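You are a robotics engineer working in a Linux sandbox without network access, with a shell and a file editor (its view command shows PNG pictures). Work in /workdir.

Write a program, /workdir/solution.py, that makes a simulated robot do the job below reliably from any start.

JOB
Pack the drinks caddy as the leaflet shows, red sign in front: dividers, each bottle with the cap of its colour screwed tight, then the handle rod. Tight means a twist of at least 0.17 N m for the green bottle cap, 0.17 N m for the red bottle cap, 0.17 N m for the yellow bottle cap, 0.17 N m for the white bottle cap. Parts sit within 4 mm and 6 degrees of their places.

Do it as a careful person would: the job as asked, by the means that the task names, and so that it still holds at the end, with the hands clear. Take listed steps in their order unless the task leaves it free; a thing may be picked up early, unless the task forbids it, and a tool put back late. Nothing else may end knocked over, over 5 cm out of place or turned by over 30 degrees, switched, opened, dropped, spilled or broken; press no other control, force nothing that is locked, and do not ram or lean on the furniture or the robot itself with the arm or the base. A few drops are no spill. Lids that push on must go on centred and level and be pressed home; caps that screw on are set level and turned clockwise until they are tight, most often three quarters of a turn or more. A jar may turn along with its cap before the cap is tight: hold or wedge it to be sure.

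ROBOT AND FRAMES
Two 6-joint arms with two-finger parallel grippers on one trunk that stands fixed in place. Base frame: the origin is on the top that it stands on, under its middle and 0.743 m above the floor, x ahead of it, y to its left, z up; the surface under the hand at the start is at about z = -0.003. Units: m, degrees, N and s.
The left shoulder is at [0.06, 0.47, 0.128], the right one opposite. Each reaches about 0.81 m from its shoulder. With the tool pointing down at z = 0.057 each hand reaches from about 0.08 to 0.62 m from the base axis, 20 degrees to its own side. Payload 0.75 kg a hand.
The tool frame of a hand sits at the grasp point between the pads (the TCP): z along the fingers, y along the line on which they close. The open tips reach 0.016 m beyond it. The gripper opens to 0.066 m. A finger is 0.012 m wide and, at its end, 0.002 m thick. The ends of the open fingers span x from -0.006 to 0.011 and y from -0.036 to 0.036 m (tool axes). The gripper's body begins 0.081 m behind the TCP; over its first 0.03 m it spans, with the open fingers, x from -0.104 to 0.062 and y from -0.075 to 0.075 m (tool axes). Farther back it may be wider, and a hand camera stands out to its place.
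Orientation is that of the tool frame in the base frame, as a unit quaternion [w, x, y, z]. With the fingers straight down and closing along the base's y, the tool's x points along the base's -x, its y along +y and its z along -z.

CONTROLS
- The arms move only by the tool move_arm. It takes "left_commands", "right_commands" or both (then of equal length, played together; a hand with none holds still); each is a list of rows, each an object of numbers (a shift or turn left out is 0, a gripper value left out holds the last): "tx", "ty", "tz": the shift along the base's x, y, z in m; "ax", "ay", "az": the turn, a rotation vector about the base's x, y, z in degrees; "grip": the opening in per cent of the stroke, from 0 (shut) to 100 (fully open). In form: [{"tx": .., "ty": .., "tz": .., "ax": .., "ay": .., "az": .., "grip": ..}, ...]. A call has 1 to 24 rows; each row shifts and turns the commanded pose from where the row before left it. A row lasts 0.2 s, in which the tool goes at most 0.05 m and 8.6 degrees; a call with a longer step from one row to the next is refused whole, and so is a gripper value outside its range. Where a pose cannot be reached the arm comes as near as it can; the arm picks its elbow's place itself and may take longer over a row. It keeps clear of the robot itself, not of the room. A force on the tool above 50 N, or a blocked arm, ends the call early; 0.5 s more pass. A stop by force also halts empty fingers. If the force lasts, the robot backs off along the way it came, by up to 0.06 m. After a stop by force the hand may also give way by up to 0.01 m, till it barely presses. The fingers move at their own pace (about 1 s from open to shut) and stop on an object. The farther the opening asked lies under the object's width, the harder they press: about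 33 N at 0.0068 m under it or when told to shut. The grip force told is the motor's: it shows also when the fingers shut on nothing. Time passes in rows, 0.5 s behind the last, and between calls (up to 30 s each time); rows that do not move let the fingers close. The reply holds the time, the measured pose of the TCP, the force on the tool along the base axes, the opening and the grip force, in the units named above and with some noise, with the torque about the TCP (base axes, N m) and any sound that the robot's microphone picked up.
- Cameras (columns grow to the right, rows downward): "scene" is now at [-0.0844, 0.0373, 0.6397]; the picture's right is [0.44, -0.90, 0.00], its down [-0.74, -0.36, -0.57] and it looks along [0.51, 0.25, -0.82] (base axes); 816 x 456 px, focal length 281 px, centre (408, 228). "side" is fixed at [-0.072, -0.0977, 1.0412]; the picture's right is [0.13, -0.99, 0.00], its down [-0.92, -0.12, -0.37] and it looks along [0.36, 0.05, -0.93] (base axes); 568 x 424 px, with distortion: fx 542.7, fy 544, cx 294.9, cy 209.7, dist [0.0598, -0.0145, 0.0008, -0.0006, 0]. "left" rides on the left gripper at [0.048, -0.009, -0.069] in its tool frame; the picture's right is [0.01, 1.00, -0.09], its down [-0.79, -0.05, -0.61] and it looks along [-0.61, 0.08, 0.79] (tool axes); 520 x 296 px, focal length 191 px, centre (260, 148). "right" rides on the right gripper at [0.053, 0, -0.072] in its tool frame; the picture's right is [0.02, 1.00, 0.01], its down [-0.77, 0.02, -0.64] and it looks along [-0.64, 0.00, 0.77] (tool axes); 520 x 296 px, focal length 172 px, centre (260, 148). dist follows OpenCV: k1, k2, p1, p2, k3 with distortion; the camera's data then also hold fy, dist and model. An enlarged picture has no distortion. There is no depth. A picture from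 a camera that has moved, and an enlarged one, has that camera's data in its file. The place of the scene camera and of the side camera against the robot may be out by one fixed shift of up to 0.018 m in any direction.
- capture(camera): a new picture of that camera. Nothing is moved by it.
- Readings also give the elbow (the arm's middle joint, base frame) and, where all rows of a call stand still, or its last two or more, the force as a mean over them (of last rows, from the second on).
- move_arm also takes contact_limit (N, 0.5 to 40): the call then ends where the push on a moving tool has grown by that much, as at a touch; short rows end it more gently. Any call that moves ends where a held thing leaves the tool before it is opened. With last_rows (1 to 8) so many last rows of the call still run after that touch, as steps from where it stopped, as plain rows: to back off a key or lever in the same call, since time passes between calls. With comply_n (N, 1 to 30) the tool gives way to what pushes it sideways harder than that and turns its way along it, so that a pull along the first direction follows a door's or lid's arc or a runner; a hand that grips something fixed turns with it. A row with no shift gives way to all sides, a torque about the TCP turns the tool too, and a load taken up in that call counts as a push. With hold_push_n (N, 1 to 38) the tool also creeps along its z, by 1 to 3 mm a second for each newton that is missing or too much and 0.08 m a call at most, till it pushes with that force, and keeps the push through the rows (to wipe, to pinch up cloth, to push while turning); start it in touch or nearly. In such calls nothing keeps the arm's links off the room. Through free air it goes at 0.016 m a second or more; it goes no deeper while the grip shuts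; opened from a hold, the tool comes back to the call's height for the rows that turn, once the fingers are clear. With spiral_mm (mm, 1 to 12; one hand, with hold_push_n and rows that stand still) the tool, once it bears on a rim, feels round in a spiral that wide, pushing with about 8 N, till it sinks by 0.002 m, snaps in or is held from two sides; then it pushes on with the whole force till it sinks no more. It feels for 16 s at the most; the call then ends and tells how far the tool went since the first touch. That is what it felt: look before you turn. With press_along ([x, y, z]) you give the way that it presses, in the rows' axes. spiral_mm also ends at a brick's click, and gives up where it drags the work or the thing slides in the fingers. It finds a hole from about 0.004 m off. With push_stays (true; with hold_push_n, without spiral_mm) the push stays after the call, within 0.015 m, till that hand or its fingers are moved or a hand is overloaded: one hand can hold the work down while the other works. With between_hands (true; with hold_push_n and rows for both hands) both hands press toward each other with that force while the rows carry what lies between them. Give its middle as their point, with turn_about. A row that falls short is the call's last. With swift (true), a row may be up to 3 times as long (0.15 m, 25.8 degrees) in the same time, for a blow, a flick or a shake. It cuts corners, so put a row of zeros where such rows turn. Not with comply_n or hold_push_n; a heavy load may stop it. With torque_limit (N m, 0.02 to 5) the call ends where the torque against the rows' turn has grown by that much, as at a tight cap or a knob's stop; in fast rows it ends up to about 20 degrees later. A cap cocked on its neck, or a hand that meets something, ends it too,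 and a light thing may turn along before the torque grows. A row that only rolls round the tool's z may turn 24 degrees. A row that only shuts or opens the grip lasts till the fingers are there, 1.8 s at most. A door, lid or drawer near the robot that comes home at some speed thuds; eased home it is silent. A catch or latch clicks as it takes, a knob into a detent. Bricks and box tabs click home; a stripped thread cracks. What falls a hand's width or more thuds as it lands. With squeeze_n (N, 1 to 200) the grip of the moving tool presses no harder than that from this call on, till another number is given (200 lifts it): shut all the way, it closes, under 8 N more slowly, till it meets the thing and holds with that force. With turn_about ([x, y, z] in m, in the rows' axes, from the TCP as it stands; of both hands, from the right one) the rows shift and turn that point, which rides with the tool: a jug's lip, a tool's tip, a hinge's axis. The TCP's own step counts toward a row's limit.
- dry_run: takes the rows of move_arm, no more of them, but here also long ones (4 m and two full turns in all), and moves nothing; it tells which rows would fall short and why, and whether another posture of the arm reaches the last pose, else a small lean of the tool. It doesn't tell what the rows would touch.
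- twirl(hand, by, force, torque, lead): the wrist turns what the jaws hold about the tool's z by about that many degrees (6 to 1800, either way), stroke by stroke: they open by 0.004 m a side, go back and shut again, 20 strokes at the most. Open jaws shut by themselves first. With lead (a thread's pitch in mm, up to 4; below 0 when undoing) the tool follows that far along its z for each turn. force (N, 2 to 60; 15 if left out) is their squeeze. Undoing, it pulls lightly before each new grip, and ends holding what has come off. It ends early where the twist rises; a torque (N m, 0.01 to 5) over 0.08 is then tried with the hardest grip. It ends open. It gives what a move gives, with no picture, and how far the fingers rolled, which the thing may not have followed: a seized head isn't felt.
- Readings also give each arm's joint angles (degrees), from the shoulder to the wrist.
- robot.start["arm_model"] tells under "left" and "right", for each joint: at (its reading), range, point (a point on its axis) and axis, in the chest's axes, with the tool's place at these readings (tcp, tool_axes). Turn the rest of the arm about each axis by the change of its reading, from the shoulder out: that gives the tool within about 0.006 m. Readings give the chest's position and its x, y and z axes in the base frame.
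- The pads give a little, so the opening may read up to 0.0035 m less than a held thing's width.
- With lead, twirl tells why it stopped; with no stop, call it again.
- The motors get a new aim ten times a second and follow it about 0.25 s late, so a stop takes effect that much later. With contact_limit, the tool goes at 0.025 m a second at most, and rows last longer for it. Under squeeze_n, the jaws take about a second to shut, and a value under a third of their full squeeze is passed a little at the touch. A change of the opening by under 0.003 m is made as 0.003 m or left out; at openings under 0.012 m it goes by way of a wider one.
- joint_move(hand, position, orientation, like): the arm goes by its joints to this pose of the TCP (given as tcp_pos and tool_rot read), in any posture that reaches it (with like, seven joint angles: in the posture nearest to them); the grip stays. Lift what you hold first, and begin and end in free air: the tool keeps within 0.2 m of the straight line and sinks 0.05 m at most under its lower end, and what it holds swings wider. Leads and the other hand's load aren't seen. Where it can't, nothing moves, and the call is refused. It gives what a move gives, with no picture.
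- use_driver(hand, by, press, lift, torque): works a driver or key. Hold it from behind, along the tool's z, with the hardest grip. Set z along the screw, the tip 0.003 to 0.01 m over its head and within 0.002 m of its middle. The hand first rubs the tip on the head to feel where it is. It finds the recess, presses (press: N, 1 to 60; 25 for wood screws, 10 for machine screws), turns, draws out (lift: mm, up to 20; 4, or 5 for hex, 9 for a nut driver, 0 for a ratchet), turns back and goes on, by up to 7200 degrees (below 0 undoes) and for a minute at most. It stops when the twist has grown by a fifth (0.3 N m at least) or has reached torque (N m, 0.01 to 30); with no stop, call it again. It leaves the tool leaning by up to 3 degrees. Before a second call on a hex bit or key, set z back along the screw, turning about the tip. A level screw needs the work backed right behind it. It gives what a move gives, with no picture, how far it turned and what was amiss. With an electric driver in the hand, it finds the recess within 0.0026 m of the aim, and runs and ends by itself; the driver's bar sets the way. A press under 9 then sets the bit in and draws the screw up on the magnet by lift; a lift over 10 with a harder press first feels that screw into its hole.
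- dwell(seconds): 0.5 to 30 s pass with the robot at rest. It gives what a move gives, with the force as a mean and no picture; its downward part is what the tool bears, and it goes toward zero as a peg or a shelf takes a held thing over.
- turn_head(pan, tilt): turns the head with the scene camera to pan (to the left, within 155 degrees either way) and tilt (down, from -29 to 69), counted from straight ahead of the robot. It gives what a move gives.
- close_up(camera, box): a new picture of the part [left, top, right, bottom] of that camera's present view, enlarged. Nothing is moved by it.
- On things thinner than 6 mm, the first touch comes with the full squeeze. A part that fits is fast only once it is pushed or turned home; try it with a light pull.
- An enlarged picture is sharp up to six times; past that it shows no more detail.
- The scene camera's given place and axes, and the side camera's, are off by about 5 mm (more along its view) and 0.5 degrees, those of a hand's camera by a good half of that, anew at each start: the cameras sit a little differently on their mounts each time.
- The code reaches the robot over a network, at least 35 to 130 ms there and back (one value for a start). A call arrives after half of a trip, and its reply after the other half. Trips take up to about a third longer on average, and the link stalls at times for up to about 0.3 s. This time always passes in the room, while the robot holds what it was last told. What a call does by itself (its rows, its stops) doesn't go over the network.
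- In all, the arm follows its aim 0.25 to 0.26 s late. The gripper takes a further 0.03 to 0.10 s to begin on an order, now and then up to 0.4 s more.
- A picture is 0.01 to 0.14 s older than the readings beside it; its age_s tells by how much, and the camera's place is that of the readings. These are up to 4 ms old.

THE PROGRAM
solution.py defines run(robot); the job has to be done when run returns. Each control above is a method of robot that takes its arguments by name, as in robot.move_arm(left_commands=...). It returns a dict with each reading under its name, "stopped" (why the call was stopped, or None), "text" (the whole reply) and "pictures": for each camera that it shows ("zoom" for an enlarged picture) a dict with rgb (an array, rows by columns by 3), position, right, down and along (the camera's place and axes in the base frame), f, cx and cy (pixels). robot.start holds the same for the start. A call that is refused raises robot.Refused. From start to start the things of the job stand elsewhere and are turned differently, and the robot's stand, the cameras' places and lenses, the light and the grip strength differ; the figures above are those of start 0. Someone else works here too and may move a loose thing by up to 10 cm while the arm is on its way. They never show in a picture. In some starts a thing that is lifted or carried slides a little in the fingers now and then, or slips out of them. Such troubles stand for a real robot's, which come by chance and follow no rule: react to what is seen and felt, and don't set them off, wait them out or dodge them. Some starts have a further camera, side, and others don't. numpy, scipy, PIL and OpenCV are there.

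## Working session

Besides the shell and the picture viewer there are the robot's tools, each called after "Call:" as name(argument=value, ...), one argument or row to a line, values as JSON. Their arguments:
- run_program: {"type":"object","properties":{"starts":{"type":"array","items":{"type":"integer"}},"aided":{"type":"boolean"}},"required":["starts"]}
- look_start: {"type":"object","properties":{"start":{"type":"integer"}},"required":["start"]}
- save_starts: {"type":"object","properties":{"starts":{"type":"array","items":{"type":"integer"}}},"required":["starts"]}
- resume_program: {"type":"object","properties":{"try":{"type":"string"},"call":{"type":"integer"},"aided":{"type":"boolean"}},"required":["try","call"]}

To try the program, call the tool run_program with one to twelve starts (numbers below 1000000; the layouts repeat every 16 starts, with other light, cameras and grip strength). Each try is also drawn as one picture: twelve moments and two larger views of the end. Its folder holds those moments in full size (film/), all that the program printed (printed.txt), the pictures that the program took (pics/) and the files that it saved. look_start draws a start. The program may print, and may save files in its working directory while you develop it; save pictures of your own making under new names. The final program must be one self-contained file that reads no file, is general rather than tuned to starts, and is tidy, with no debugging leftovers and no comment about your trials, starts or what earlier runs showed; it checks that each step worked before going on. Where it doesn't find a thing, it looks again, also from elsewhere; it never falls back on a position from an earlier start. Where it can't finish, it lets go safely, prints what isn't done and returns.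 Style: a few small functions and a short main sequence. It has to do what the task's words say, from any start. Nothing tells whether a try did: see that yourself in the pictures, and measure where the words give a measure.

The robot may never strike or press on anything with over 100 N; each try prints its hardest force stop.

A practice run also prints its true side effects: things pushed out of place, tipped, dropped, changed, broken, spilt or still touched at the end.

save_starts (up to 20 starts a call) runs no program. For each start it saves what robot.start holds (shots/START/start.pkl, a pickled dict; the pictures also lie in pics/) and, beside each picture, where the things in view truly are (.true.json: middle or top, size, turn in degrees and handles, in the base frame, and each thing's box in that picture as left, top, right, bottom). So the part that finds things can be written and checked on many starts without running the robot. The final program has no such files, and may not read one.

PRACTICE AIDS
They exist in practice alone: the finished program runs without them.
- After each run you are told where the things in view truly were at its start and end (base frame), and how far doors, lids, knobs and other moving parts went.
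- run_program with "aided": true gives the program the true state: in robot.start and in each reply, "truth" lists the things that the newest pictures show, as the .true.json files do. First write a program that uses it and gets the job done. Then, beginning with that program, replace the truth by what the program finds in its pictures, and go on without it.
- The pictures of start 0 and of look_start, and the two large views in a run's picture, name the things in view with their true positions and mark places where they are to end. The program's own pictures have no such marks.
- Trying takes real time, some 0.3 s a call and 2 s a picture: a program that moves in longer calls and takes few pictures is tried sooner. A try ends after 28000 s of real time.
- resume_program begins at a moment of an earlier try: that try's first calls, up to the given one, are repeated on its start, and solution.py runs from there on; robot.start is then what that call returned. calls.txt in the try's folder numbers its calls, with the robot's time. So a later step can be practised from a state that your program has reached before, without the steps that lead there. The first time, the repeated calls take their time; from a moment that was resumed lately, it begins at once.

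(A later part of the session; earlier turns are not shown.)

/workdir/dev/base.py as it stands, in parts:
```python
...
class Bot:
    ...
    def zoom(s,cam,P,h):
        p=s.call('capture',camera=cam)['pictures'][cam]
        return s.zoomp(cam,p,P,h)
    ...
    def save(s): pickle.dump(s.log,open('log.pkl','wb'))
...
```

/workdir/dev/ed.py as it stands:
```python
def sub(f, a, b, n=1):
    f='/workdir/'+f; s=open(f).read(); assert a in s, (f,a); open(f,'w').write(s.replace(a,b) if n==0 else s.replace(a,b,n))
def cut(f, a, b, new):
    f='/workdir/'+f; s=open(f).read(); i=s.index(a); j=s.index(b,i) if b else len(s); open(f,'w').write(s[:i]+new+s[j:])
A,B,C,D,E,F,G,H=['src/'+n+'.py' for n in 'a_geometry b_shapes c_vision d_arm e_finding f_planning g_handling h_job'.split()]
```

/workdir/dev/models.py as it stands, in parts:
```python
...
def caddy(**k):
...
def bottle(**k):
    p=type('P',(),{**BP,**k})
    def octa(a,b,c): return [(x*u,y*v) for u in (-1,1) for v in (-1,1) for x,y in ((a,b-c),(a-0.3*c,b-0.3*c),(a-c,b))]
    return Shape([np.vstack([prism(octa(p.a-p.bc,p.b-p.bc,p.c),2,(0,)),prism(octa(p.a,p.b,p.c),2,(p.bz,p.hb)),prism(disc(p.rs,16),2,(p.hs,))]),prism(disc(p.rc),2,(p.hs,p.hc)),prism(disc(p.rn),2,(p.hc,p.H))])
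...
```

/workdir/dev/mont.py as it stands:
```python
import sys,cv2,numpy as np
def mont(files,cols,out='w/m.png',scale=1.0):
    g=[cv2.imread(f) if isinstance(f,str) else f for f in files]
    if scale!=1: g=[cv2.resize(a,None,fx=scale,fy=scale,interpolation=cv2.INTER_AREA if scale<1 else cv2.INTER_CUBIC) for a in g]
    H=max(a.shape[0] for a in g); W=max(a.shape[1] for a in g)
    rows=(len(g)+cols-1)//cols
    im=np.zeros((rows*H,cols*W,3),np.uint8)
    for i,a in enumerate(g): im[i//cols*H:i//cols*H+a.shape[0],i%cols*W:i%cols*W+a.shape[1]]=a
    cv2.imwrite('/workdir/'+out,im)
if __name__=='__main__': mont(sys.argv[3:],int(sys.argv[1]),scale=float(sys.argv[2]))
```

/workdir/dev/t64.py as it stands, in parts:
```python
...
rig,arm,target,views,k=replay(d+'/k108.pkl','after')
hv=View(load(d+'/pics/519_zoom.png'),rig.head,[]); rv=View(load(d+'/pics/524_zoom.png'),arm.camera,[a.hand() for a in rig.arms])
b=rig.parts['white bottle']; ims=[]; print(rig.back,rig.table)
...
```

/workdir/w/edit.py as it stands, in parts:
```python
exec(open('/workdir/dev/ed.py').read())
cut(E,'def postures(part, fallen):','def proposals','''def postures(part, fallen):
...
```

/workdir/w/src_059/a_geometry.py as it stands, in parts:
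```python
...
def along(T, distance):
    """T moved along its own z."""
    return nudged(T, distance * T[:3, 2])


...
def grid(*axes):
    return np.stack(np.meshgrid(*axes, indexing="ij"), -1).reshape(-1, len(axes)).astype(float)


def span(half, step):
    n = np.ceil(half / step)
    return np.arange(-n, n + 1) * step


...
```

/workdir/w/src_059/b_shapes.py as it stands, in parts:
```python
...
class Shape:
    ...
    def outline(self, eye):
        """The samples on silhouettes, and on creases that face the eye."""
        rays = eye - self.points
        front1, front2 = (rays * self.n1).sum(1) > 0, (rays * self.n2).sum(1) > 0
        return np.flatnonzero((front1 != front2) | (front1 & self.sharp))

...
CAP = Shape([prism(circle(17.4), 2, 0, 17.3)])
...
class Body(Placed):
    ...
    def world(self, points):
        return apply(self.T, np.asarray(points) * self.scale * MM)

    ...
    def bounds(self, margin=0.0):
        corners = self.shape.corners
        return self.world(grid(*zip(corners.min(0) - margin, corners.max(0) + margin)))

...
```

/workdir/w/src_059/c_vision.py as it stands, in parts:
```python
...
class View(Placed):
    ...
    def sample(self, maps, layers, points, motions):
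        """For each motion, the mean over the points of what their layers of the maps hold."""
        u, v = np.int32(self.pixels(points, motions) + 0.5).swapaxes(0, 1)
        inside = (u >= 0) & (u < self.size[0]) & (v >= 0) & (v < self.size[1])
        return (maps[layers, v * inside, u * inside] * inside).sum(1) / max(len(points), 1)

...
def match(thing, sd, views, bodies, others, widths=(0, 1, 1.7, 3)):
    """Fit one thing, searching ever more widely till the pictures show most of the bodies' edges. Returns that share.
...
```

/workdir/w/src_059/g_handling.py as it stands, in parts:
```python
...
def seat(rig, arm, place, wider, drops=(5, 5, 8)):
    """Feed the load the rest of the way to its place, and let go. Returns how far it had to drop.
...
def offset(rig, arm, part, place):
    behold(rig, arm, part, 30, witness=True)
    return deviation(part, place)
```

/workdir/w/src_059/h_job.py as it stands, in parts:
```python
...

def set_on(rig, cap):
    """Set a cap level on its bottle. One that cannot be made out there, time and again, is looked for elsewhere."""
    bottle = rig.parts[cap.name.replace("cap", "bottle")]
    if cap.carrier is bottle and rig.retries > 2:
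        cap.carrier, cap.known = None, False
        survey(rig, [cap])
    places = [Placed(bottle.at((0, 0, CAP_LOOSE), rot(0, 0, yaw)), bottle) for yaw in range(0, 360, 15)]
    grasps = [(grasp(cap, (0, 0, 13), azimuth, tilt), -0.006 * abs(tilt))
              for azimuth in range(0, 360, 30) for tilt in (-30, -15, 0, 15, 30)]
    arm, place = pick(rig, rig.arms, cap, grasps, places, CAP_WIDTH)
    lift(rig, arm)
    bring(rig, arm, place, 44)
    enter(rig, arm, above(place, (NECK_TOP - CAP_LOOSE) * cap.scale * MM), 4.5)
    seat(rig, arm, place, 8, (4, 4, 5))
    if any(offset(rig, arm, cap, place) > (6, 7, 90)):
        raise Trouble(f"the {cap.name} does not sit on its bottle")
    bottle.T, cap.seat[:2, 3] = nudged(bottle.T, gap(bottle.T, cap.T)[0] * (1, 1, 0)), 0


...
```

```bash
cd /workdir && python3 - <<'E'
exec(open('/workdir/dev/ed.py').read())
sub(H, '''def set_on(rig, cap):
    """Set a cap level on its bottle. One that cannot be made out there, time and again, is looked for elsewhere."""''',
'''def plain_top(rig, arm, cap):
    """Whether a hand's camera shows a cap's plain top, and not the open neck, whose collar has much the same outline."""
    view, top = rig.view(rig.caddy.bounds(30), arm), cap.world(grid(span(8, 2), span(8, 2), (2 * CAP.middle[2],)))
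    edges = norm(np.gradient(view.log, axis=(0, 1)), axis=(0, 3)) > 0.08
    return view.sample(edges[None], 0, top, np.eye(4)[None])[0] < 0.25


def set_on(rig, cap):
    """Set a cap level on its bottle, and open wide so that no finger takes it along.

    One that cannot be made out there, time and again, is looked for elsewhere.
    """''')
sub(H, '''    seat(rig, arm, place, 8, (4, 4, 5))
    if any(offset(rig, arm, cap, place) > (6, 7, 90)):''', '''    seat(rig, arm, place, 16, (4, 4, 5))
    if any(offset(rig, arm, cap, place) > (6, 7, 90)) or not plain_top(rig, arm, cap):''')
E
grep -n -B4 -A3 "white bottle is not as" runs/056_start128/log.txt | grep -v "feed" | cut -c1-170; for s in 144 150; do ls runs/060_start$s/pics/*.png | sed 's/.*\///;s/_zoom.png//' | sort -n | awk '$1>380 && $1<620' | tr '\n' ' '; echo; done
```

```text
157-choose white bottle 1.02 right at [  0.     0.   124.61] z [ 0.18 -0.18 -0.97] x [ 0.7   0.67 -0.26] 0.9s
158-#459 v114 look right white bottle 0.46 ALL0.55  corr [-7.05  2.08  2.04] [-2.25 -0.43 -1.05] 6s
159-choose white bottle 1.07 right at [  0.     0.   124.61] z [ 0.18 -0.18 -0.97] x [ 0.7   0.67 -0.26] 1.6s
160-#461 v115 look right white bottle 0.45 ALL0.45  corr [ 3.16 -2.45 -4.16] [ 1.9  -0.94  1.25] 3s
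161:Trouble: the white bottle is not as expected.
162-#469 v116 caddy [184.5  -38.13  -0.23] -90.9 moved [ 0.47 -0.88 -0.02] [0.09 0.09 0.12] None
163-locate [('white bottle', True)] True  94s
164-choose white bottle 1.01 right at [  0.     0.   124.61] z [ 0.18 -0.18 -0.97] x [ 0.69  0.67 -0.26] 1.1s
165-choose white bottle 1.01 right at [  0.     0.   124.61] z [ 0.18 -0.18 -0.97] x [ 0.69  0.67 -0.26] 0.7s
166-#474 v119 look right white bottle 0.47 ALL0.56  corr [ 0.08 -0.09  2.2 ] [-0.25  0.16 -0.19] 1s
167-choose white bottle 1.07 right at [  0.     0.   124.61] z [ 0.18 -0.18 -0.97] x [ 0.69  0.67 -0.26] 0.3s
168-#476 v120 look right white bottle 0.45 ALL0.44  corr [ 1.27 -2.13 -2.89] [ 1.41 -0.48 -0.03] 2s
169:Trouble: the white bottle is not as expected.
170-#483 v121 caddy [184.51 -38.1   -0.26] -90.9 moved [ 0.    0.04 -0.03] [0.01 0.03 0.  ] None
171-locate [('white bottle', True)] True  78s
172-choose white bottle 1.02 right at [  0.     0.   124.61] z [ 0.26 -0.   -0.97] x [-0.01 -0.97  0.26] 1.2s
386 387 398 400 405 406 412 415 425 430 431 436 437 443 444 448 449 455 456 467 468 475 476 482 484 492 493 494 495 499 501 508 509 510 514 516 523 524 525 529 531 538 539 540 544 546 553 554 555 559 562 579 580 584 585 590 591 598 599 602 603 606 607 619 
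383 384 397 398 403 404 412 414 422 428 429 435 436 442 443 447 448 453 454 466 467 473 474 484 486 496 497 501 502 507 508 513 514 518 519 524 525 537 538 544 545 554 556 569 570 575 576 581 582 585 586 594 595 597 598 603 604 612 614 
```

```bash
cd /workdir && python3 - <<'E'
import glob,re,numpy as np
ok=[];bad=[]
for f in sorted(glob.glob('runs/04[8-9]_*/log.txt')+glob.glob('runs/05[1-6]_*/log.txt')):
    L=open(f).read().splitlines()
    for i,l in enumerate(L[:-1]):
        m=re.match(r'#\d+ v(\d+) look \w+ (\w+) bottle ([\d.]+)( ALL([\d.]+))?',l)
        if m and L[i-1].startswith('choose'):
            if 'not as expected' in L[i+1]: bad.append(f'{f[5:8]}/{f[14:-8]}:v{m[1]} {m[2][0]} {m[3]}/{m[5]}')
            elif m[2]=='white' and int(m[1])<140: ok.append(float(m[3]))
print(len(ok),np.percentile(ok,(0,2,5,10,25,50)));print(' | '.join(bad))
E
P=runs/060_start144/pics; Q=runs/060_start150/pics; ls $Q/*.png | sed 's/.*\///;s/_zoom.png//' | sort -n | awk '$1>1500 && $1<2000' | tr '\n' ' '; python3 dev/mont.py 3 0.9 $P/484_zoom.png $P/501_zoom.png $P/516_zoom.png $P/546_zoom.png $P/562_zoom.png runs/056_start128/v115*.jpg
```

```text
196 [0.46 0.48 0.49 0.51 0.54 0.57]
048/60:v87 y 0.50/0.52 | 048/67:v228 g 0.34/0.55 | 048/67:v240 g 0.30/0.46 | 048/67:v245 g 0.28/0.46 | 048/67:v250 g 0.31/0.46 | 048/67:v255 g 0.30/0.46 | 048/67:v260 g 0.30/0.46 | 051/72:v68 r 0.24/0.47 | 051/76:v117 w 0.51/0.51 | 051/83:v92 y 0.50/0.50 | 053/92:v84 y 0.56/0.38 | 053/92:v109 w 0.22/None | 054/97:v76 r 0.50/0.50 | 054/97:v80 r 0.47/0.45 | 054/97:v102 y 0.40/0.50 | 055/108:v114 w 0.14/0.46 | 055/115:v72 r 0.54/0.47 | 055/118:v114 w 0.37/0.39 | 055/118:v124 w 0.32/0.44 | 055/118:v134 w 0.32/0.43 | 055/118:v144 w 0.39/0.37 | 055/118:v155 w 0.41/0.41 | 055/118:v165 w 0.24/0.25 | 055/118:v175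 w 0.39/0.36 | 056/128:v115 w 0.45/0.45 | 056/128:v120 w 0.45/0.44
1607 1626 1628 1639 1641 1844 1855 1856 1857 1858 1859 1860 1861 1862 1865 1866 1867 1868 1872 1873 1876 1877 1897 1898 1907 1908 1909 1910 1911 1912 1913 1914 1915 1919 1920 1922 1923 1945 1946 1956 1957 1958 1959 1960 1964 1966 1976 1977 1983 1984 1989 1990 1994 1995 1996 1997 
```

View /workdir/w/m.png

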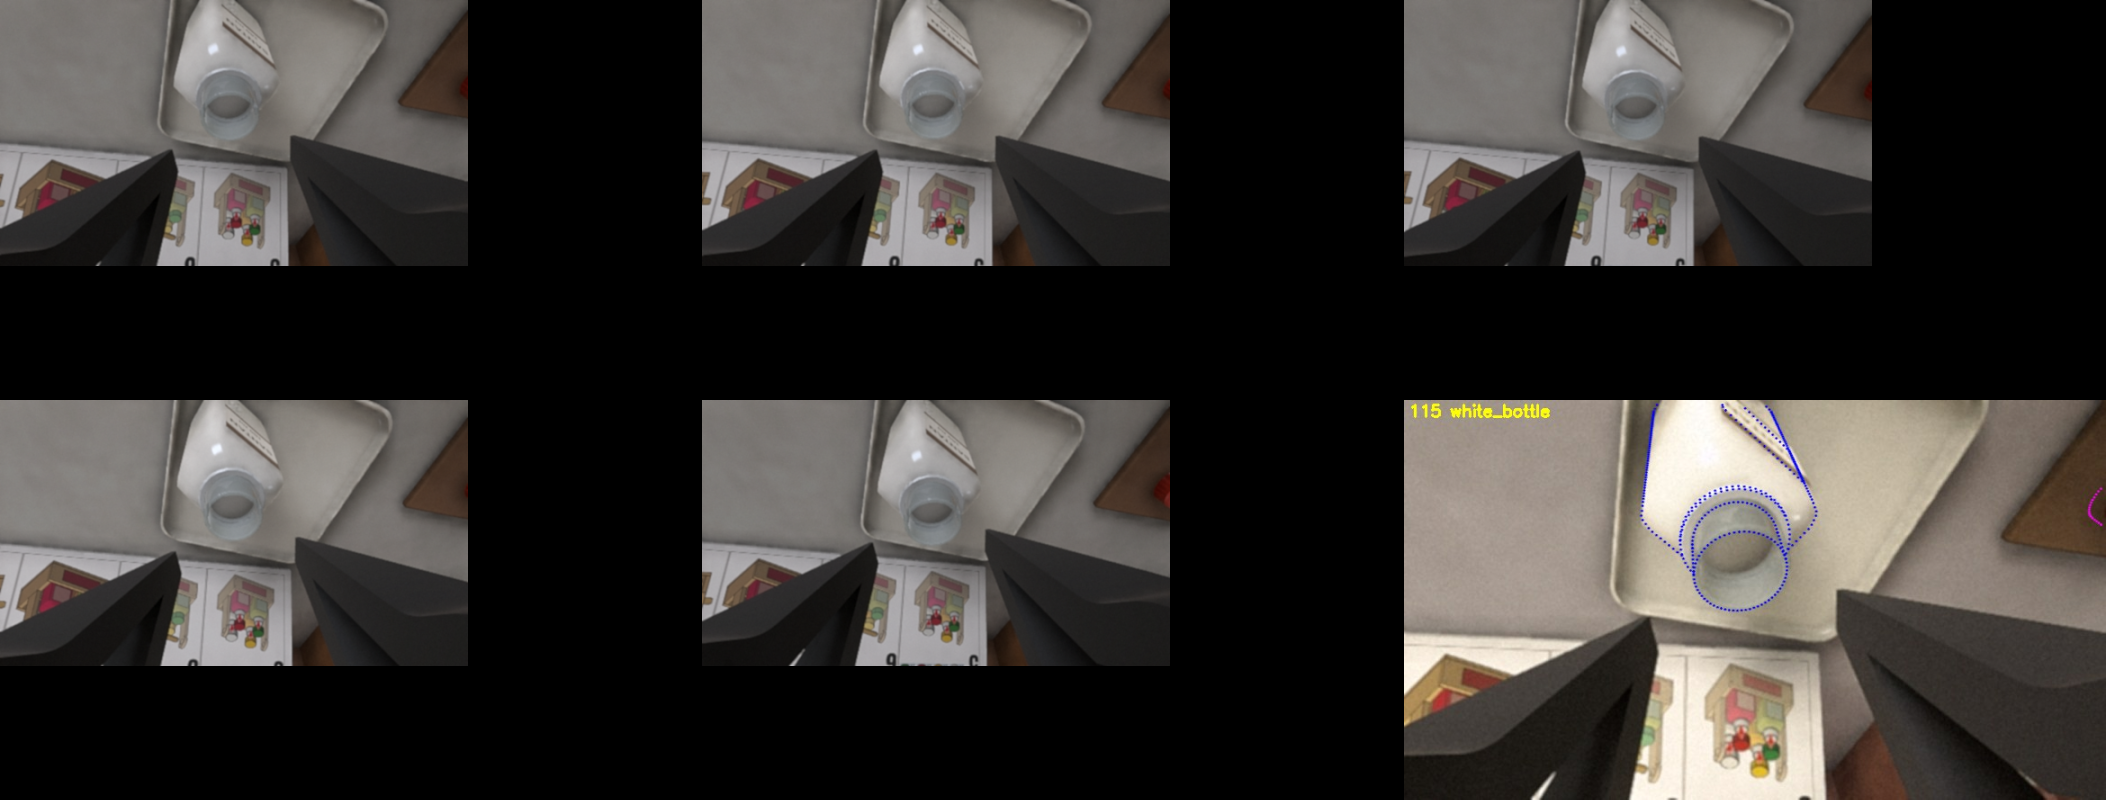

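```bash
cd /workdir && python3 - <<'E'
import glob
from PIL import Image
for s in ('060_start150','059_start141','059_start136'):
    fs=sorted(glob.glob(f'runs/{s}/pics/*zoom.png'),key=lambda f:int(f.split('/')[-1].split('_')[0]))
    n=[int(f.split('/')[-1].split('_')[0]) for f in fs]
    print(s,[(n[i-2],n[i-1],n[i]) for i,f in enumerate(fs) if Image.open(f).size[0]>600 and n[i]>150 and n[i]-n[i-1]>1])
E
```

```text
060_start150 [(234, 236, 245), (341, 343, 352), (412, 414, 422), (774, 775, 777), (784, 785, 787), (799, 800, 802), (813, 814, 816), (1641, 1844, 1855), (1861, 1862, 1865), (1897, 1898, 1907), (1945, 1946, 1956), (2086, 2087, 2096)]
059_start141 [(288, 290, 299), (360, 362, 373), (434, 436, 444), (1466, 1646, 1658), (1700, 1701, 1711), (1736, 1737, 1747), (1754, 1755, 1758), (1788, 1789, 1799), (1925, 1926, 1936)]
059_start136 [(222, 224, 233), (297, 304, 321), (414, 416, 437), (440, 443, 462), (466, 468, 475), (880, 881, 887), (1606, 1804, 1814), (1861, 1862, 1872), (1879, 1880, 1883), (1910, 1911, 1920), (2048, 2049, 2059)]
```

```bash
cd /workdir && Q=runs/060_start150/pics; python3 dev/mont.py 3 0.9 $Q/774_zoom.png $Q/775_zoom.png $Q/785_zoom.png $Q/813_zoom.png $Q/814_zoom.png runs/059_start136/pics/416_zoom.png
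```

```text
(no output)
```

View /workdir/w/m.png

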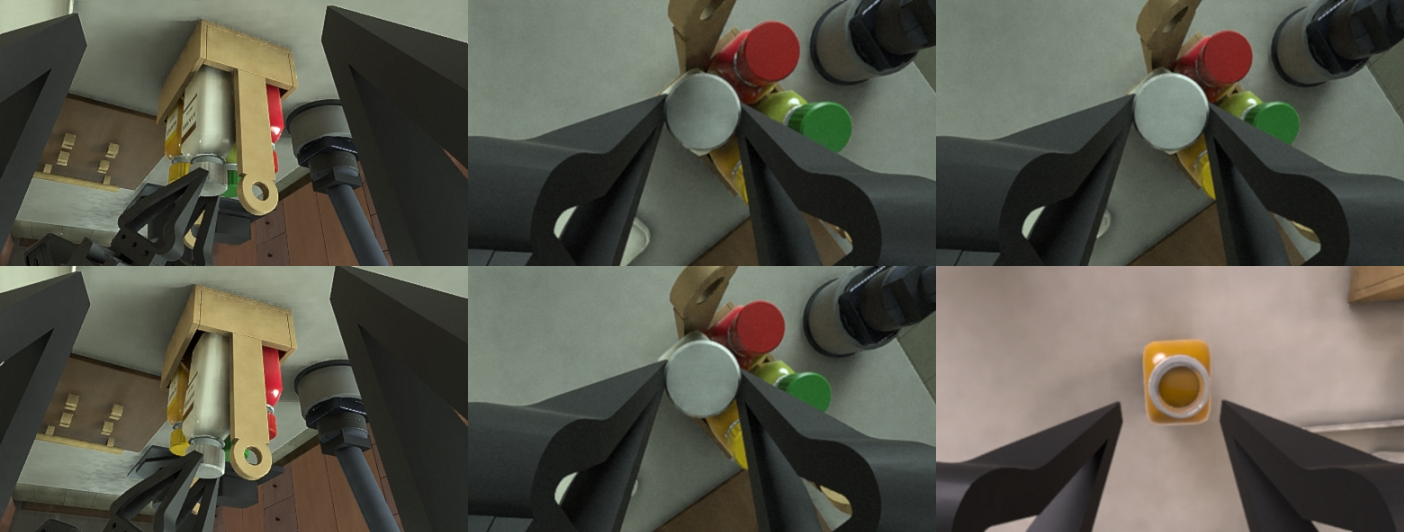

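```bash
cd /workdir && python3 - <<'E'
from PIL import Image, ImageDraw
import glob
P='runs/060_start150/pics'
n=sorted(int(f.split('/')[-1].split('_')[0]) for f in glob.glob(P+'/*zoom.png')); n=[k for k in n if 755<k<880]; print(n)
W=[k for k in n if k+1 in n and k-1 not in n and Image.open(f'{P}/{k}_zoom.png').size[0]<600][:14]
M=Image.new('RGB',(7*210,2*330))
for k,a in enumerate(W):
    im=Image.open(f'{P}/{a}_zoom.png').convert('RGB').crop((165,30,315,266)).resize((210,330),Image.BICUBIC); ImageDraw.Draw(im).text((3,3),str(a),fill='cyan')
    M.paste(im,(k%7*210,k//7*330))
M.save('w/m.png')
E
```

```text
[758, 759, 765, 766, 774, 775, 777, 778, 780, 781, 784, 785, 787, 788, 790, 791, 799, 800, 802, 803, 806, 807, 813, 814, 816, 817, 820, 821, 827, 828, 831, 832, 837, 838, 845, 846, 848, 849, 855, 856, 870, 873]
```

View /workdir/w/m.png

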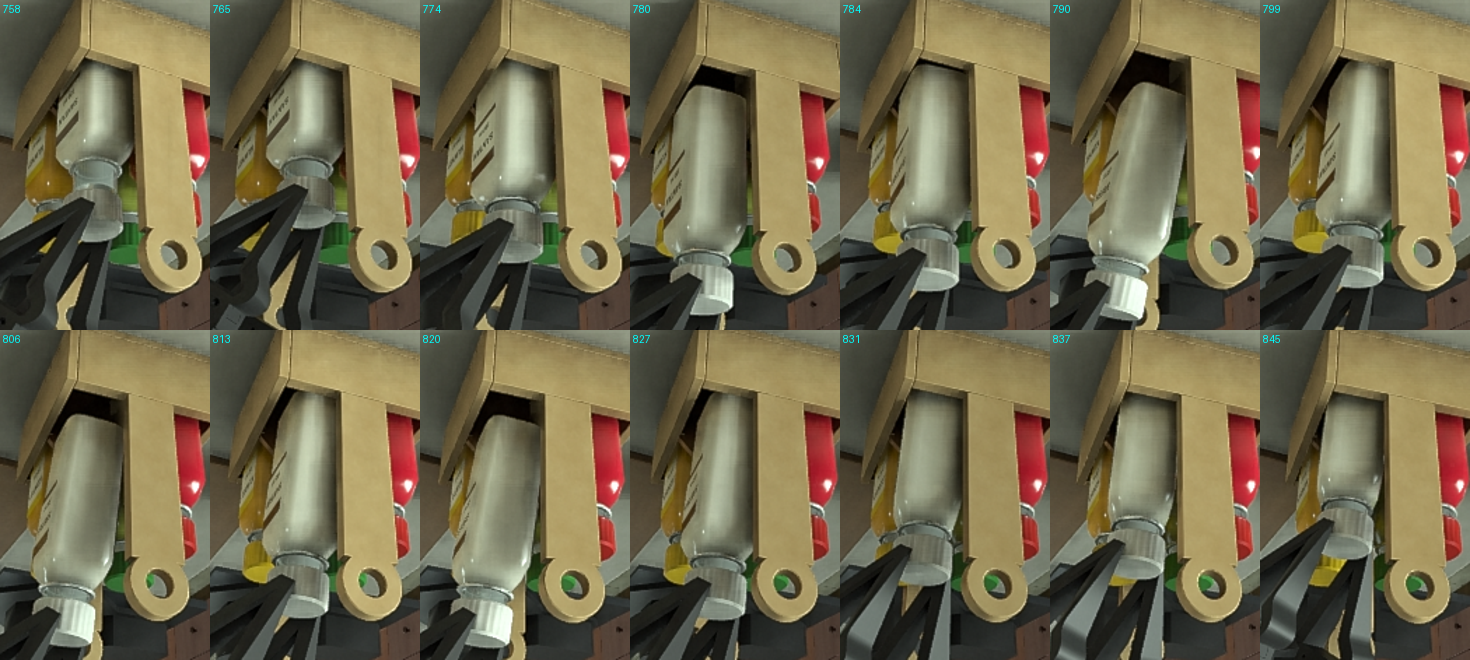

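```bash
cd /workdir && cmp solution.py w/final_059.py && echo same && wc -l src/* solution.py && diff -r w/src_059 src; cat dev/build.sh
```

```text
same
   111 src/a_geometry.py
   194 src/b_shapes.py
   231 src/c_vision.py
   217 src/d_arm.py
   180 src/e_finding.py
    97 src/f_planning.py
   344 src/g_handling.py
   424 src/h_job.py
  1788 solution.py
  3586 total
diff -r w/src_059/h_job.py src/h_job.py
157a158,164
> def plain_top(rig, arm, cap):
>     """Whether a hand's camera shows a cap's plain top, and not the open neck, whose collar has much the same outline."""
>     view, top = rig.view(rig.caddy.bounds(30), arm), cap.world(grid(span(8, 2), span(8, 2), (2 * CAP.middle[2],)))
>     edges = norm(np.gradient(view.log, axis=(0, 1)), axis=(0, 3)) > 0.08
>     return view.sample(edges[None], 0, top, np.eye(4)[None])[0] < 0.25
> 
> 
159c166,169
<     """Set a cap level on its bottle. One that cannot be made out there, time and again, is looked for elsewhere."""
---
>     """Set a cap level on its bottle, and open wide so that no finger takes it along.
> 
>     One that cannot be made out there, time and again, is looked for elsewhere.
>     """
171,172c181,182
<     seat(rig, arm, place, 8, (4, 4, 5))
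<     if any(offset(rig, arm, cap, place) > (6, 7, 90)):
---
>     seat(rig, arm, place, 16, (4, 4, 5))
>     if any(offset(rig, arm, cap, place) > (6, 7, 90)) or not plain_top(rig, arm, cap):
#!/bin/bash
# build.sh [experiment [checkpoint file]]
cd /workdir
if [ -z "$1" ]; then cat src/*.py > solution.py; else cat src/*.py dev/hook.py dev/$1.py > solution.py; fi
if [ -n "$2" ]; then echo "CP = '$(cat $2)'" >> solution.py; echo "FROM = ${3:-$(basename $2 .txt | cut -c4-)}" >> solution.py; fi
python3 -m py_compile solution.py
```

```bash
cd /workdir && cat src/g_handling.py
```

```text
# ---------------------------------------------------------------- handling

CADDY_SPOT = pose((0.185, -0.04, 0), rot(0, 0, -90))
BOTTLE_WIDTHS, NECK_WIDTH = (40, 50), 26
SEATED = [2, 2, 1.2, 0.3, 0.3, 3]
SLIDING, ROCKING = [2, 2, 0, 0, 0, 1.2], [2, 2, 0.7, 0.6, 0.6, 1.2]


def play(load):
    """Standard deviations of a load's pose in the fingers. A divider lies flat on the pads; a bottle in its cell stays upright."""
    if load.shape is CAP:
        return [1.5, 0.5, 1.5, 0.3, 0.4, 1]
    if load.shape not in (LONG, SHORT) or abs(load.seat[1, 1]) < 0.5:
        return [1, 0.5, 1, 0.2, 0.2, 1] if load.height else [1.5, 0.5, 1.5, 1.5, 3, 1]
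    turn = np.degrees(np.cross(load.seat[:3, 1], (0, np.sign(load.seat[1, 1]), 0)))
    load.seat = pose(PINCH, rot(turn)) @ pose(-PINCH) @ load.seat
    return [1.5, 0.3, 1.5, 0.3, 3, 0.3]


def look(rig, arm, target, margin=25, witness=False):
    """Correct the poses of an arm, its load and a target by its camera, and by the other arm's as a witness.

    A witness that has stood still also tells how the caddy has moved. Returns the share of each part's edges seen.
    """
    arms = [other for other in rig.arms if witness and other is not arm and other.wide_open()] + [arm]
    points = np.vstack([part.bounds(margin) for part in rig.known() if target.rides(part) or part is arm.load])
    views, known = [rig.view(points, a) for a in arms], rig.known()
    scene, held = ([part for part in known if part.rides(arm) == flag] for flag in (False, True))
    if target.rides(rig.caddy) and target in scene and margin < 50:
        scene = [part for part in scene if part.rides(rig.caddy)]
    free = {a: a.doubt() for a in arms}
    for a, view in zip(arms, views):
        if free[a][0] < 1 and witness and rig.caddy in scene:
            free[rig.caddy] = ROCKING if rig.rod.carrier else SLIDING
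            match(rig.caddy, free[rig.caddy], [view], scene, known, (0, 2, 5, 12))
        else:
            free[a] = np.maximum(free[a], 0.35)
            match(a, free[a], [view], scene, known, (0, 2, 4) if free[a][0] < 2 else (1, 1.5, 2.2, 3, 4))
        a.seen = a.read
    if held:
        free[arm.load] = play(arm.load)
        match(arm.load, free[arm.load], views, held, known, (0, 1, 2, 4))
        resolve(views, arm.load, known, arm.load.aliases)
    if target in scene and target is not rig.caddy:
        free[target] = freedom(target, 3, 2, 7 if target.fallen() else 20 if target.shape is BOTTLE else 3)
        if target.carrier and target.height:
            free[target] = SEATED
            target.stand(target.height)
        match(target, free[target], views, [part for part in scene if part.rides(target)], known, (1, 2))
        resolve(views, target, known, target.aliases)
    shares = fit(views, scene + held, free, known, (2, 1.3, 1))
    return {**shares, target: 0} if not target.carrier and wrong_colour(rig, views[-1], target) else shares


def forget(rig, part, disproved):
    """A part that is loose has to be found anew."""
    if not any(other.carrier for other in rig.known() if other.rides(part)):
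        part.known = False
        part.disproved += [part.T[:3, 3]] * bool(disproved)


def behold(rig, arm, part, margin, witness=False):
    """Look at a part. If the pictures do not show what is expected, nothing is learnt from them."""
    before = {thing: thing.T for thing in [*rig.arms, *rig.known()]}
    shares = look(rig, arm, part, margin, witness)
    overall = max(shares["all"], (shares["all"] + shares[part]) / 2)
    due = 1.2 if part.shape is ROD and not part.carrier else 0.65
    if min(overall / 0.85, shares[part] / due, shares[arm.load or part] / 0.5) < rig.clarity * 0.97 ** min(rig.retries, 4):
        for thing, T in before.items():
            thing.T = T
        if not arm.load:
            forget(rig, part, shares[part] < 0.2)
        raise Trouble(f"the {part.name} is not as expected")


def lookout(rig, arm):
    """A pose at the side from which an arm's camera watches the caddy. The posts hide its back row from the front."""
    at = np.array([0.32 if rig.behind else 0.05, 0.285 * arm.side, 0.23])
    x, y, _ = (rig.caddy.T if rig.caddy.known else CADDY_SPOT)[:3, 3] - at
    return pose(at, rot(0, 0, np.degrees(np.arctan2(y, x))) @ rot(0, -15, 0) @ DOWN)


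def park(rig, arm):
    """Take an arm to its lookout, and open its fingers wide if they are empty."""
    if arm.bracing:
        return
    if norm(gap(arm.T, lookout(rig, arm))[0]) > 0.04:
        travel(rig, arm, lookout(rig, arm))
    if not arm.wide_open() and not arm.load:
        arm.grip(STROKE)


def gauge(rig):
    """The head cannot tell size from distance: scale the parts about it till the fingertips look their true size.

    Then shift it and them to where the arms' readings put them.
    """
    eye, ratios = rig.head.T[:3, 3], []
    for arm in rig.arms:
        rig.clarity = min(rig.clarity, look(rig, arm, rig.caddy, 120)[rig.caddy] + 0.02)
        tips = Body("fingertips", fingertip_shape(STROKE), arm.T)
        view = rig.view(tips.bounds(15))
        view.hands = []
        share = match(tips, [4, 4, 4, 0.2, 0.2, 0.2], [view], [tips], (), (1, 2))
        if share > 0.35:
            ratios.append(norm(tips.T[:3, 3] - eye) / norm(arm.T[:3, 3] - eye))
    ratio = np.clip(np.mean(ratios or 1), 0.96, 1.04)
    for thing in [*rig.arms, *rig.known()]:
        thing.T = nudged(thing.T, (ratio - 1) * (thing.T[:3, 3] - eye))
    for part in rig.known():
        part.scale *= ratio
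    drift = np.mean([arm.error[0] for arm in rig.arms], axis=0)
    for thing in [rig.head, *rig.arms, *rig.known()]:
        thing.T = nudged(thing.T, -drift)
    rig.table = rig.caddy.T[2, 3]


def survey(rig, needed):
    """Find the parts whose places are not known: by the head camera, and then by each hand's from above."""
    for least in (0.5, 0.38):
        if len(rig.known()) < len(rig.parts):
            for arm in rig.arms:
                park(rig, arm)
            for points in (IN_SIGHT, CLOSE_BY)[:1 + bool(rig.retries)]:
                find_missing(rig, rig.view(points), least)
        for arm, x, y, yaw in ((rig.right, 0.36, -0.19, 55), (rig.left, 0.28, 0.3, -85)):
            if not all(part.known for part in needed) and rig.caddy.known and not arm.load:
                travel(rig, arm, pose((x, y, 0.26), rot(0, 0, yaw) @ DOWN))
                look(rig, arm, rig.caddy, 400)
                view = rig.view(grid((0.12, 0.55), (y + 0.05, y - 0.25 * arm.side), (0, 0.12)), arm)
                find_missing(rig, view, least - 0.05)
                park(rig, arm)
        if all(part.known for part in needed):
            return
        for part in needed:
            part.disproved.clear()
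    raise Trouble("cannot find: " + ", ".join(part.name for part in needed if not part.known))


def reach_round(rig, arms, part, grasps, goals, opening):
    """Bring open fingers round a part, so that it can go to one of the goals. Returns arm, grasp and goal."""
    for back, margin in [(0.07, 80)] + 3 * [(0.03, 35)]:
        merit, arm, hold, goal = choose(rig, arms, part, grasps, goals, opening - 4)
        if merit < 0:
            forget(rig, part, rig.retries)
            raise Trouble(f"there is no way to take the {part.name}")
        arms = [arm]
        if part.carrier not in rig.arms:
            park(rig, rig.left if arm is rig.right else rig.right)
        if abs(arm.opening - opening) > 3:
            arm.grip(opening)
        travel(rig, arm, along(part.T @ hold, -back))
        behold(rig, arm, part, margin, witness=bool(part.carrier))
        if norm(np.r_[arm.miss(along(part.T @ hold, -0.03))]) < 13:
            break
    if arm.feed(part.T @ hold, (part.T @ hold)[:3, 2], 6, 11):
        arm.settle(part.T @ hold, 1.7)
    if norm(arm.miss(part.T @ hold)[0]) > 6:
        arm.failures.append(part.T @ hold)
        raise Trouble(f"the fingers do not get round the {part.name}")
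    return arm, hold, goal


def clasp(arm, part, widths):
    """Shut the fingers, and check that they stop at one of the part's widths. From a bottle's collar they move up to its neck."""
    arm.grip(0)
    if widths == NECK_WIDTH and 2.5 < arm.opening - NECK_WIDTH * part.scale < 10:
        higher, part.T = raised(arm.T, 3.5 * MM), raised(part.T, 3.5 * MM)
        arm.grip(arm.opening + 8)
        arm.settle(higher, 0.8)
        arm.grip(0)
    if not any(max(width - 4, 1) < arm.opening < width + 2.5 for width in np.ravel(widths) * part.scale):
        arm.failures.append(arm.T)
        raise Trouble(f"the fingers missed the {part.name}")


def pick(rig, arms, part, grasps, goals, widths, spare=18):
    """Take hold of a part, unless it is held. Returns the arm and the goal that suits its grasp."""
    if part.carrier in arms:
        arm = part.carrier
        return arm, max(goals, key=lambda goal: min(ease(rig, arm, holding(arm, goal), arm.opening, part), 0.3)
                        - 0.001 * norm(gap(part.T, goal.T)[1]))
    arm, hold, goal = reach_round(rig, arms, part, grasps, goals, min(np.max(widths) * part.scale + spare, STROKE))
    clasp(arm, part, widths)
    arm.load, arm.origin = part, Placed(part.seat, part.carrier)
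    part.ride(arm)
    part.seat[1, 3] -= apply(part.seat @ hold, PINCH)[1]
    return arm, goal


def held_width(rig, part):
    return part.carrier.opening if part.carrier in rig.arms else 0


def lift(rig, arm):
    """Raise the load clear of what it stood on or in."""
    inside = arm.load.distance(rig.caddy) < 10
    height = rig.table + (0.11 if inside else 0.05) - arm.load.bounds()[:, 2].min()
    if height > 0:
        arm.reach(raised(arm.T, height), 0.012)


def release(arm, carrier=None, wider=10):
    """Let go of the load and draw the fingers back."""
    if arm.load:
        arm.load.ride(carrier)
    arm.load = None
    arm.grip(arm.opening + wider)
    arm.reach(along(arm.T, -0.045), 0.012)


def clings(arm):
    """Shut the fingers to feel whether what they let go has come along on one of them. If not, they open again."""
    opening = arm.opening
    arm.grip(0)
    if arm.opening > 1:
        return True
    arm.grip(opening)
    return False


def holding(arm, place, short=0):
    """The tool pose that holds the load at a place, or so many mm short of it."""
    return place.T @ pose(-short * MM * arm.load.shape.way) @ inv(arm.load.seat)


def set_down(rig, arm, place):
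    travel(rig, arm, raised(holding(arm, place), 0.025))
    arm.feed(raised(holding(arm, place), -0.02))
    release(arm, place.carrier)


def bring(rig, arm, place, short):
    """Carry the load to so many mm short of a place. Where that is narrow, it goes in by eye from the roomiest side."""
    def room(aside):
        T = nudged(holding(arm, place, short), aside)
        return min(*clearances(rig, T, arm.opening, arm.load), 26, 100 * arm.slack(T))

    distances = np.arange(10) * 0.01
    way = min(prism(circle(1, 16), 2, 0, 0.6), key=lambda way: sum(1 / max(room(d * way), 0.5) for d in distances))
    far = max(distances, key=lambda d: room(d * way) - 40 * d)
    travel(rig, arm, nudged(holding(arm, place, short), far * way))
    for distance in np.linspace(far, 0, int(np.ceil(far / 0.035)) + 1)[1:]:
        behold(rig, arm, rig.caddy, 10, witness=True)
        arm.feed(nudged(holding(arm, place, short), distance * way), -unit(way), 8, 15)


def shortfall(arm, place):
    """How far the load still has to go along its way to a place (mm), and that way."""
    way = place.T[:3, :3] @ arm.load.shape.way
    return arm.miss(holding(arm, place))[0] @ way, way


def advance(rig, arm, place, *stages):
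    """Feed the load by eye to each of some distances short of a place (mm). False if something blocks it."""
    target = next((part for part in reversed(rig.known()) if place.rides(part)), rig.caddy)
    for short in stages:
        distance, way = shortfall(arm, place)
        if distance > short + 2 or short == stages[-1]:
            behold(rig, arm, target, 10, witness=True)
            if arm.opening < 1:
                raise Trouble(f"the {arm.load.name} has slipped out")
            if not arm.feed(holding(arm, place, short), way, limit=4 if way[2] < -0.5 else 14):
                return False
    return True


def goes_in(rig, arm, place, *stages):
    """Advance, and see whether the load has got there or has pushed the caddy along."""
    free = advance(rig, arm, place, *stages)
    behold(rig, arm, rig.caddy, 10, witness=True)
    return shortfall(arm, place)[0] < stages[-1] + 4 * free


def withdraw(arm, place, short):
    arm.feed(holding(arm, place, short), -shortfall(arm, place)[1], 8, 20)


def enter(rig, arm, mouth, depth=9, asides=(0, 0, 0, 0)):
    """Feed the load so deep into a mouth. Where it meets the rim, draw it back and try again a little aside (mm)."""
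    for aside in asides:
        if goes_in(rig, arm, Placed(pose((0, aside * MM, 0)), mouth), 15, 5, -depth):
            return
        withdraw(arm, mouth, 20)
    raise Trouble(f"the {arm.load.name} does not go in")


def seat(rig, arm, place, wider, drops=(5, 5, 8)):
    """Feed the load the rest of the way to its place, and let go. Returns how far it had to drop.

    Where it binds, draw it back a little and try again.
    """
    part = arm.load
    for drop in drops:
        arm.feed(holding(arm, place, 0.5), step=6, limit=6)
        behold(rig, arm, place.carrier, 10, witness=True)
        distance, in_hand = shortfall(arm, place)[0], part.seat
        if distance < drop:
            release(arm, place.carrier, wider)
            if clings(arm):
                arm.load, part.carrier, part.seat = part, arm, in_hand
                raise Trouble(f"the {part.name} clings to a finger")
            part.aliases = ()
            part.stand(place.seat[2, 3])
            return distance
        withdraw(arm, place, distance + 4)
    raise Trouble(f"the {part.name} is stuck")


def align(rig, arm, place):
    """Hold the load at a place, as exactly as the cameras can tell."""
    for _ in range(4):
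        arm.settle(holding(arm, place), 0.6)
        behold(rig, arm, rig.caddy, 10, witness=True)
        if norm(arm.miss(holding(arm, place))[0][:2]) < 1.4:
            break


def inspect(rig, part, sd, witnesses=(), aliases=()):
    """With both hands aside, see by the head camera how a part sits in the caddy. Returns the share of its edges seen."""
    for arm in rig.arms:
        park(rig, arm)
    find_caddy(rig)
    views, packed, known = [rig.view(rig.caddy.bounds(30), arm) for arm in (*witnesses, None)], rig.packed(), rig.known()
    free = {rig.caddy: ROCKING, **{arm: arm.doubt() for arm in witnesses}}
    for arm, view in zip(witnesses, views):
        match(arm, free[arm], [view], packed, known, (1, 2, 4))
    fit(views, packed, free, known)
    match(part, sd, views, [other for other in packed if other.rides(part)], known, (1, 2))
    resolve(views, part, known, aliases)
    return fit(views, packed, {**free, part: sd}, known, (2, 1.3, 1))[part]


def deviation(part, place):
    """How far a part is from a place: sideways and upward in mm, and turned in degrees."""
    shift = gap(place.T, part.T)[0] / MM
    return np.array([norm(shift[:2]), shift[2], abs(wrap(heading(part.T) - heading(place.T), 180))])


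def offset(rig, arm, part, place):
    behold(rig, arm, part, 30, witness=True)
    return deviation(part, place)
```

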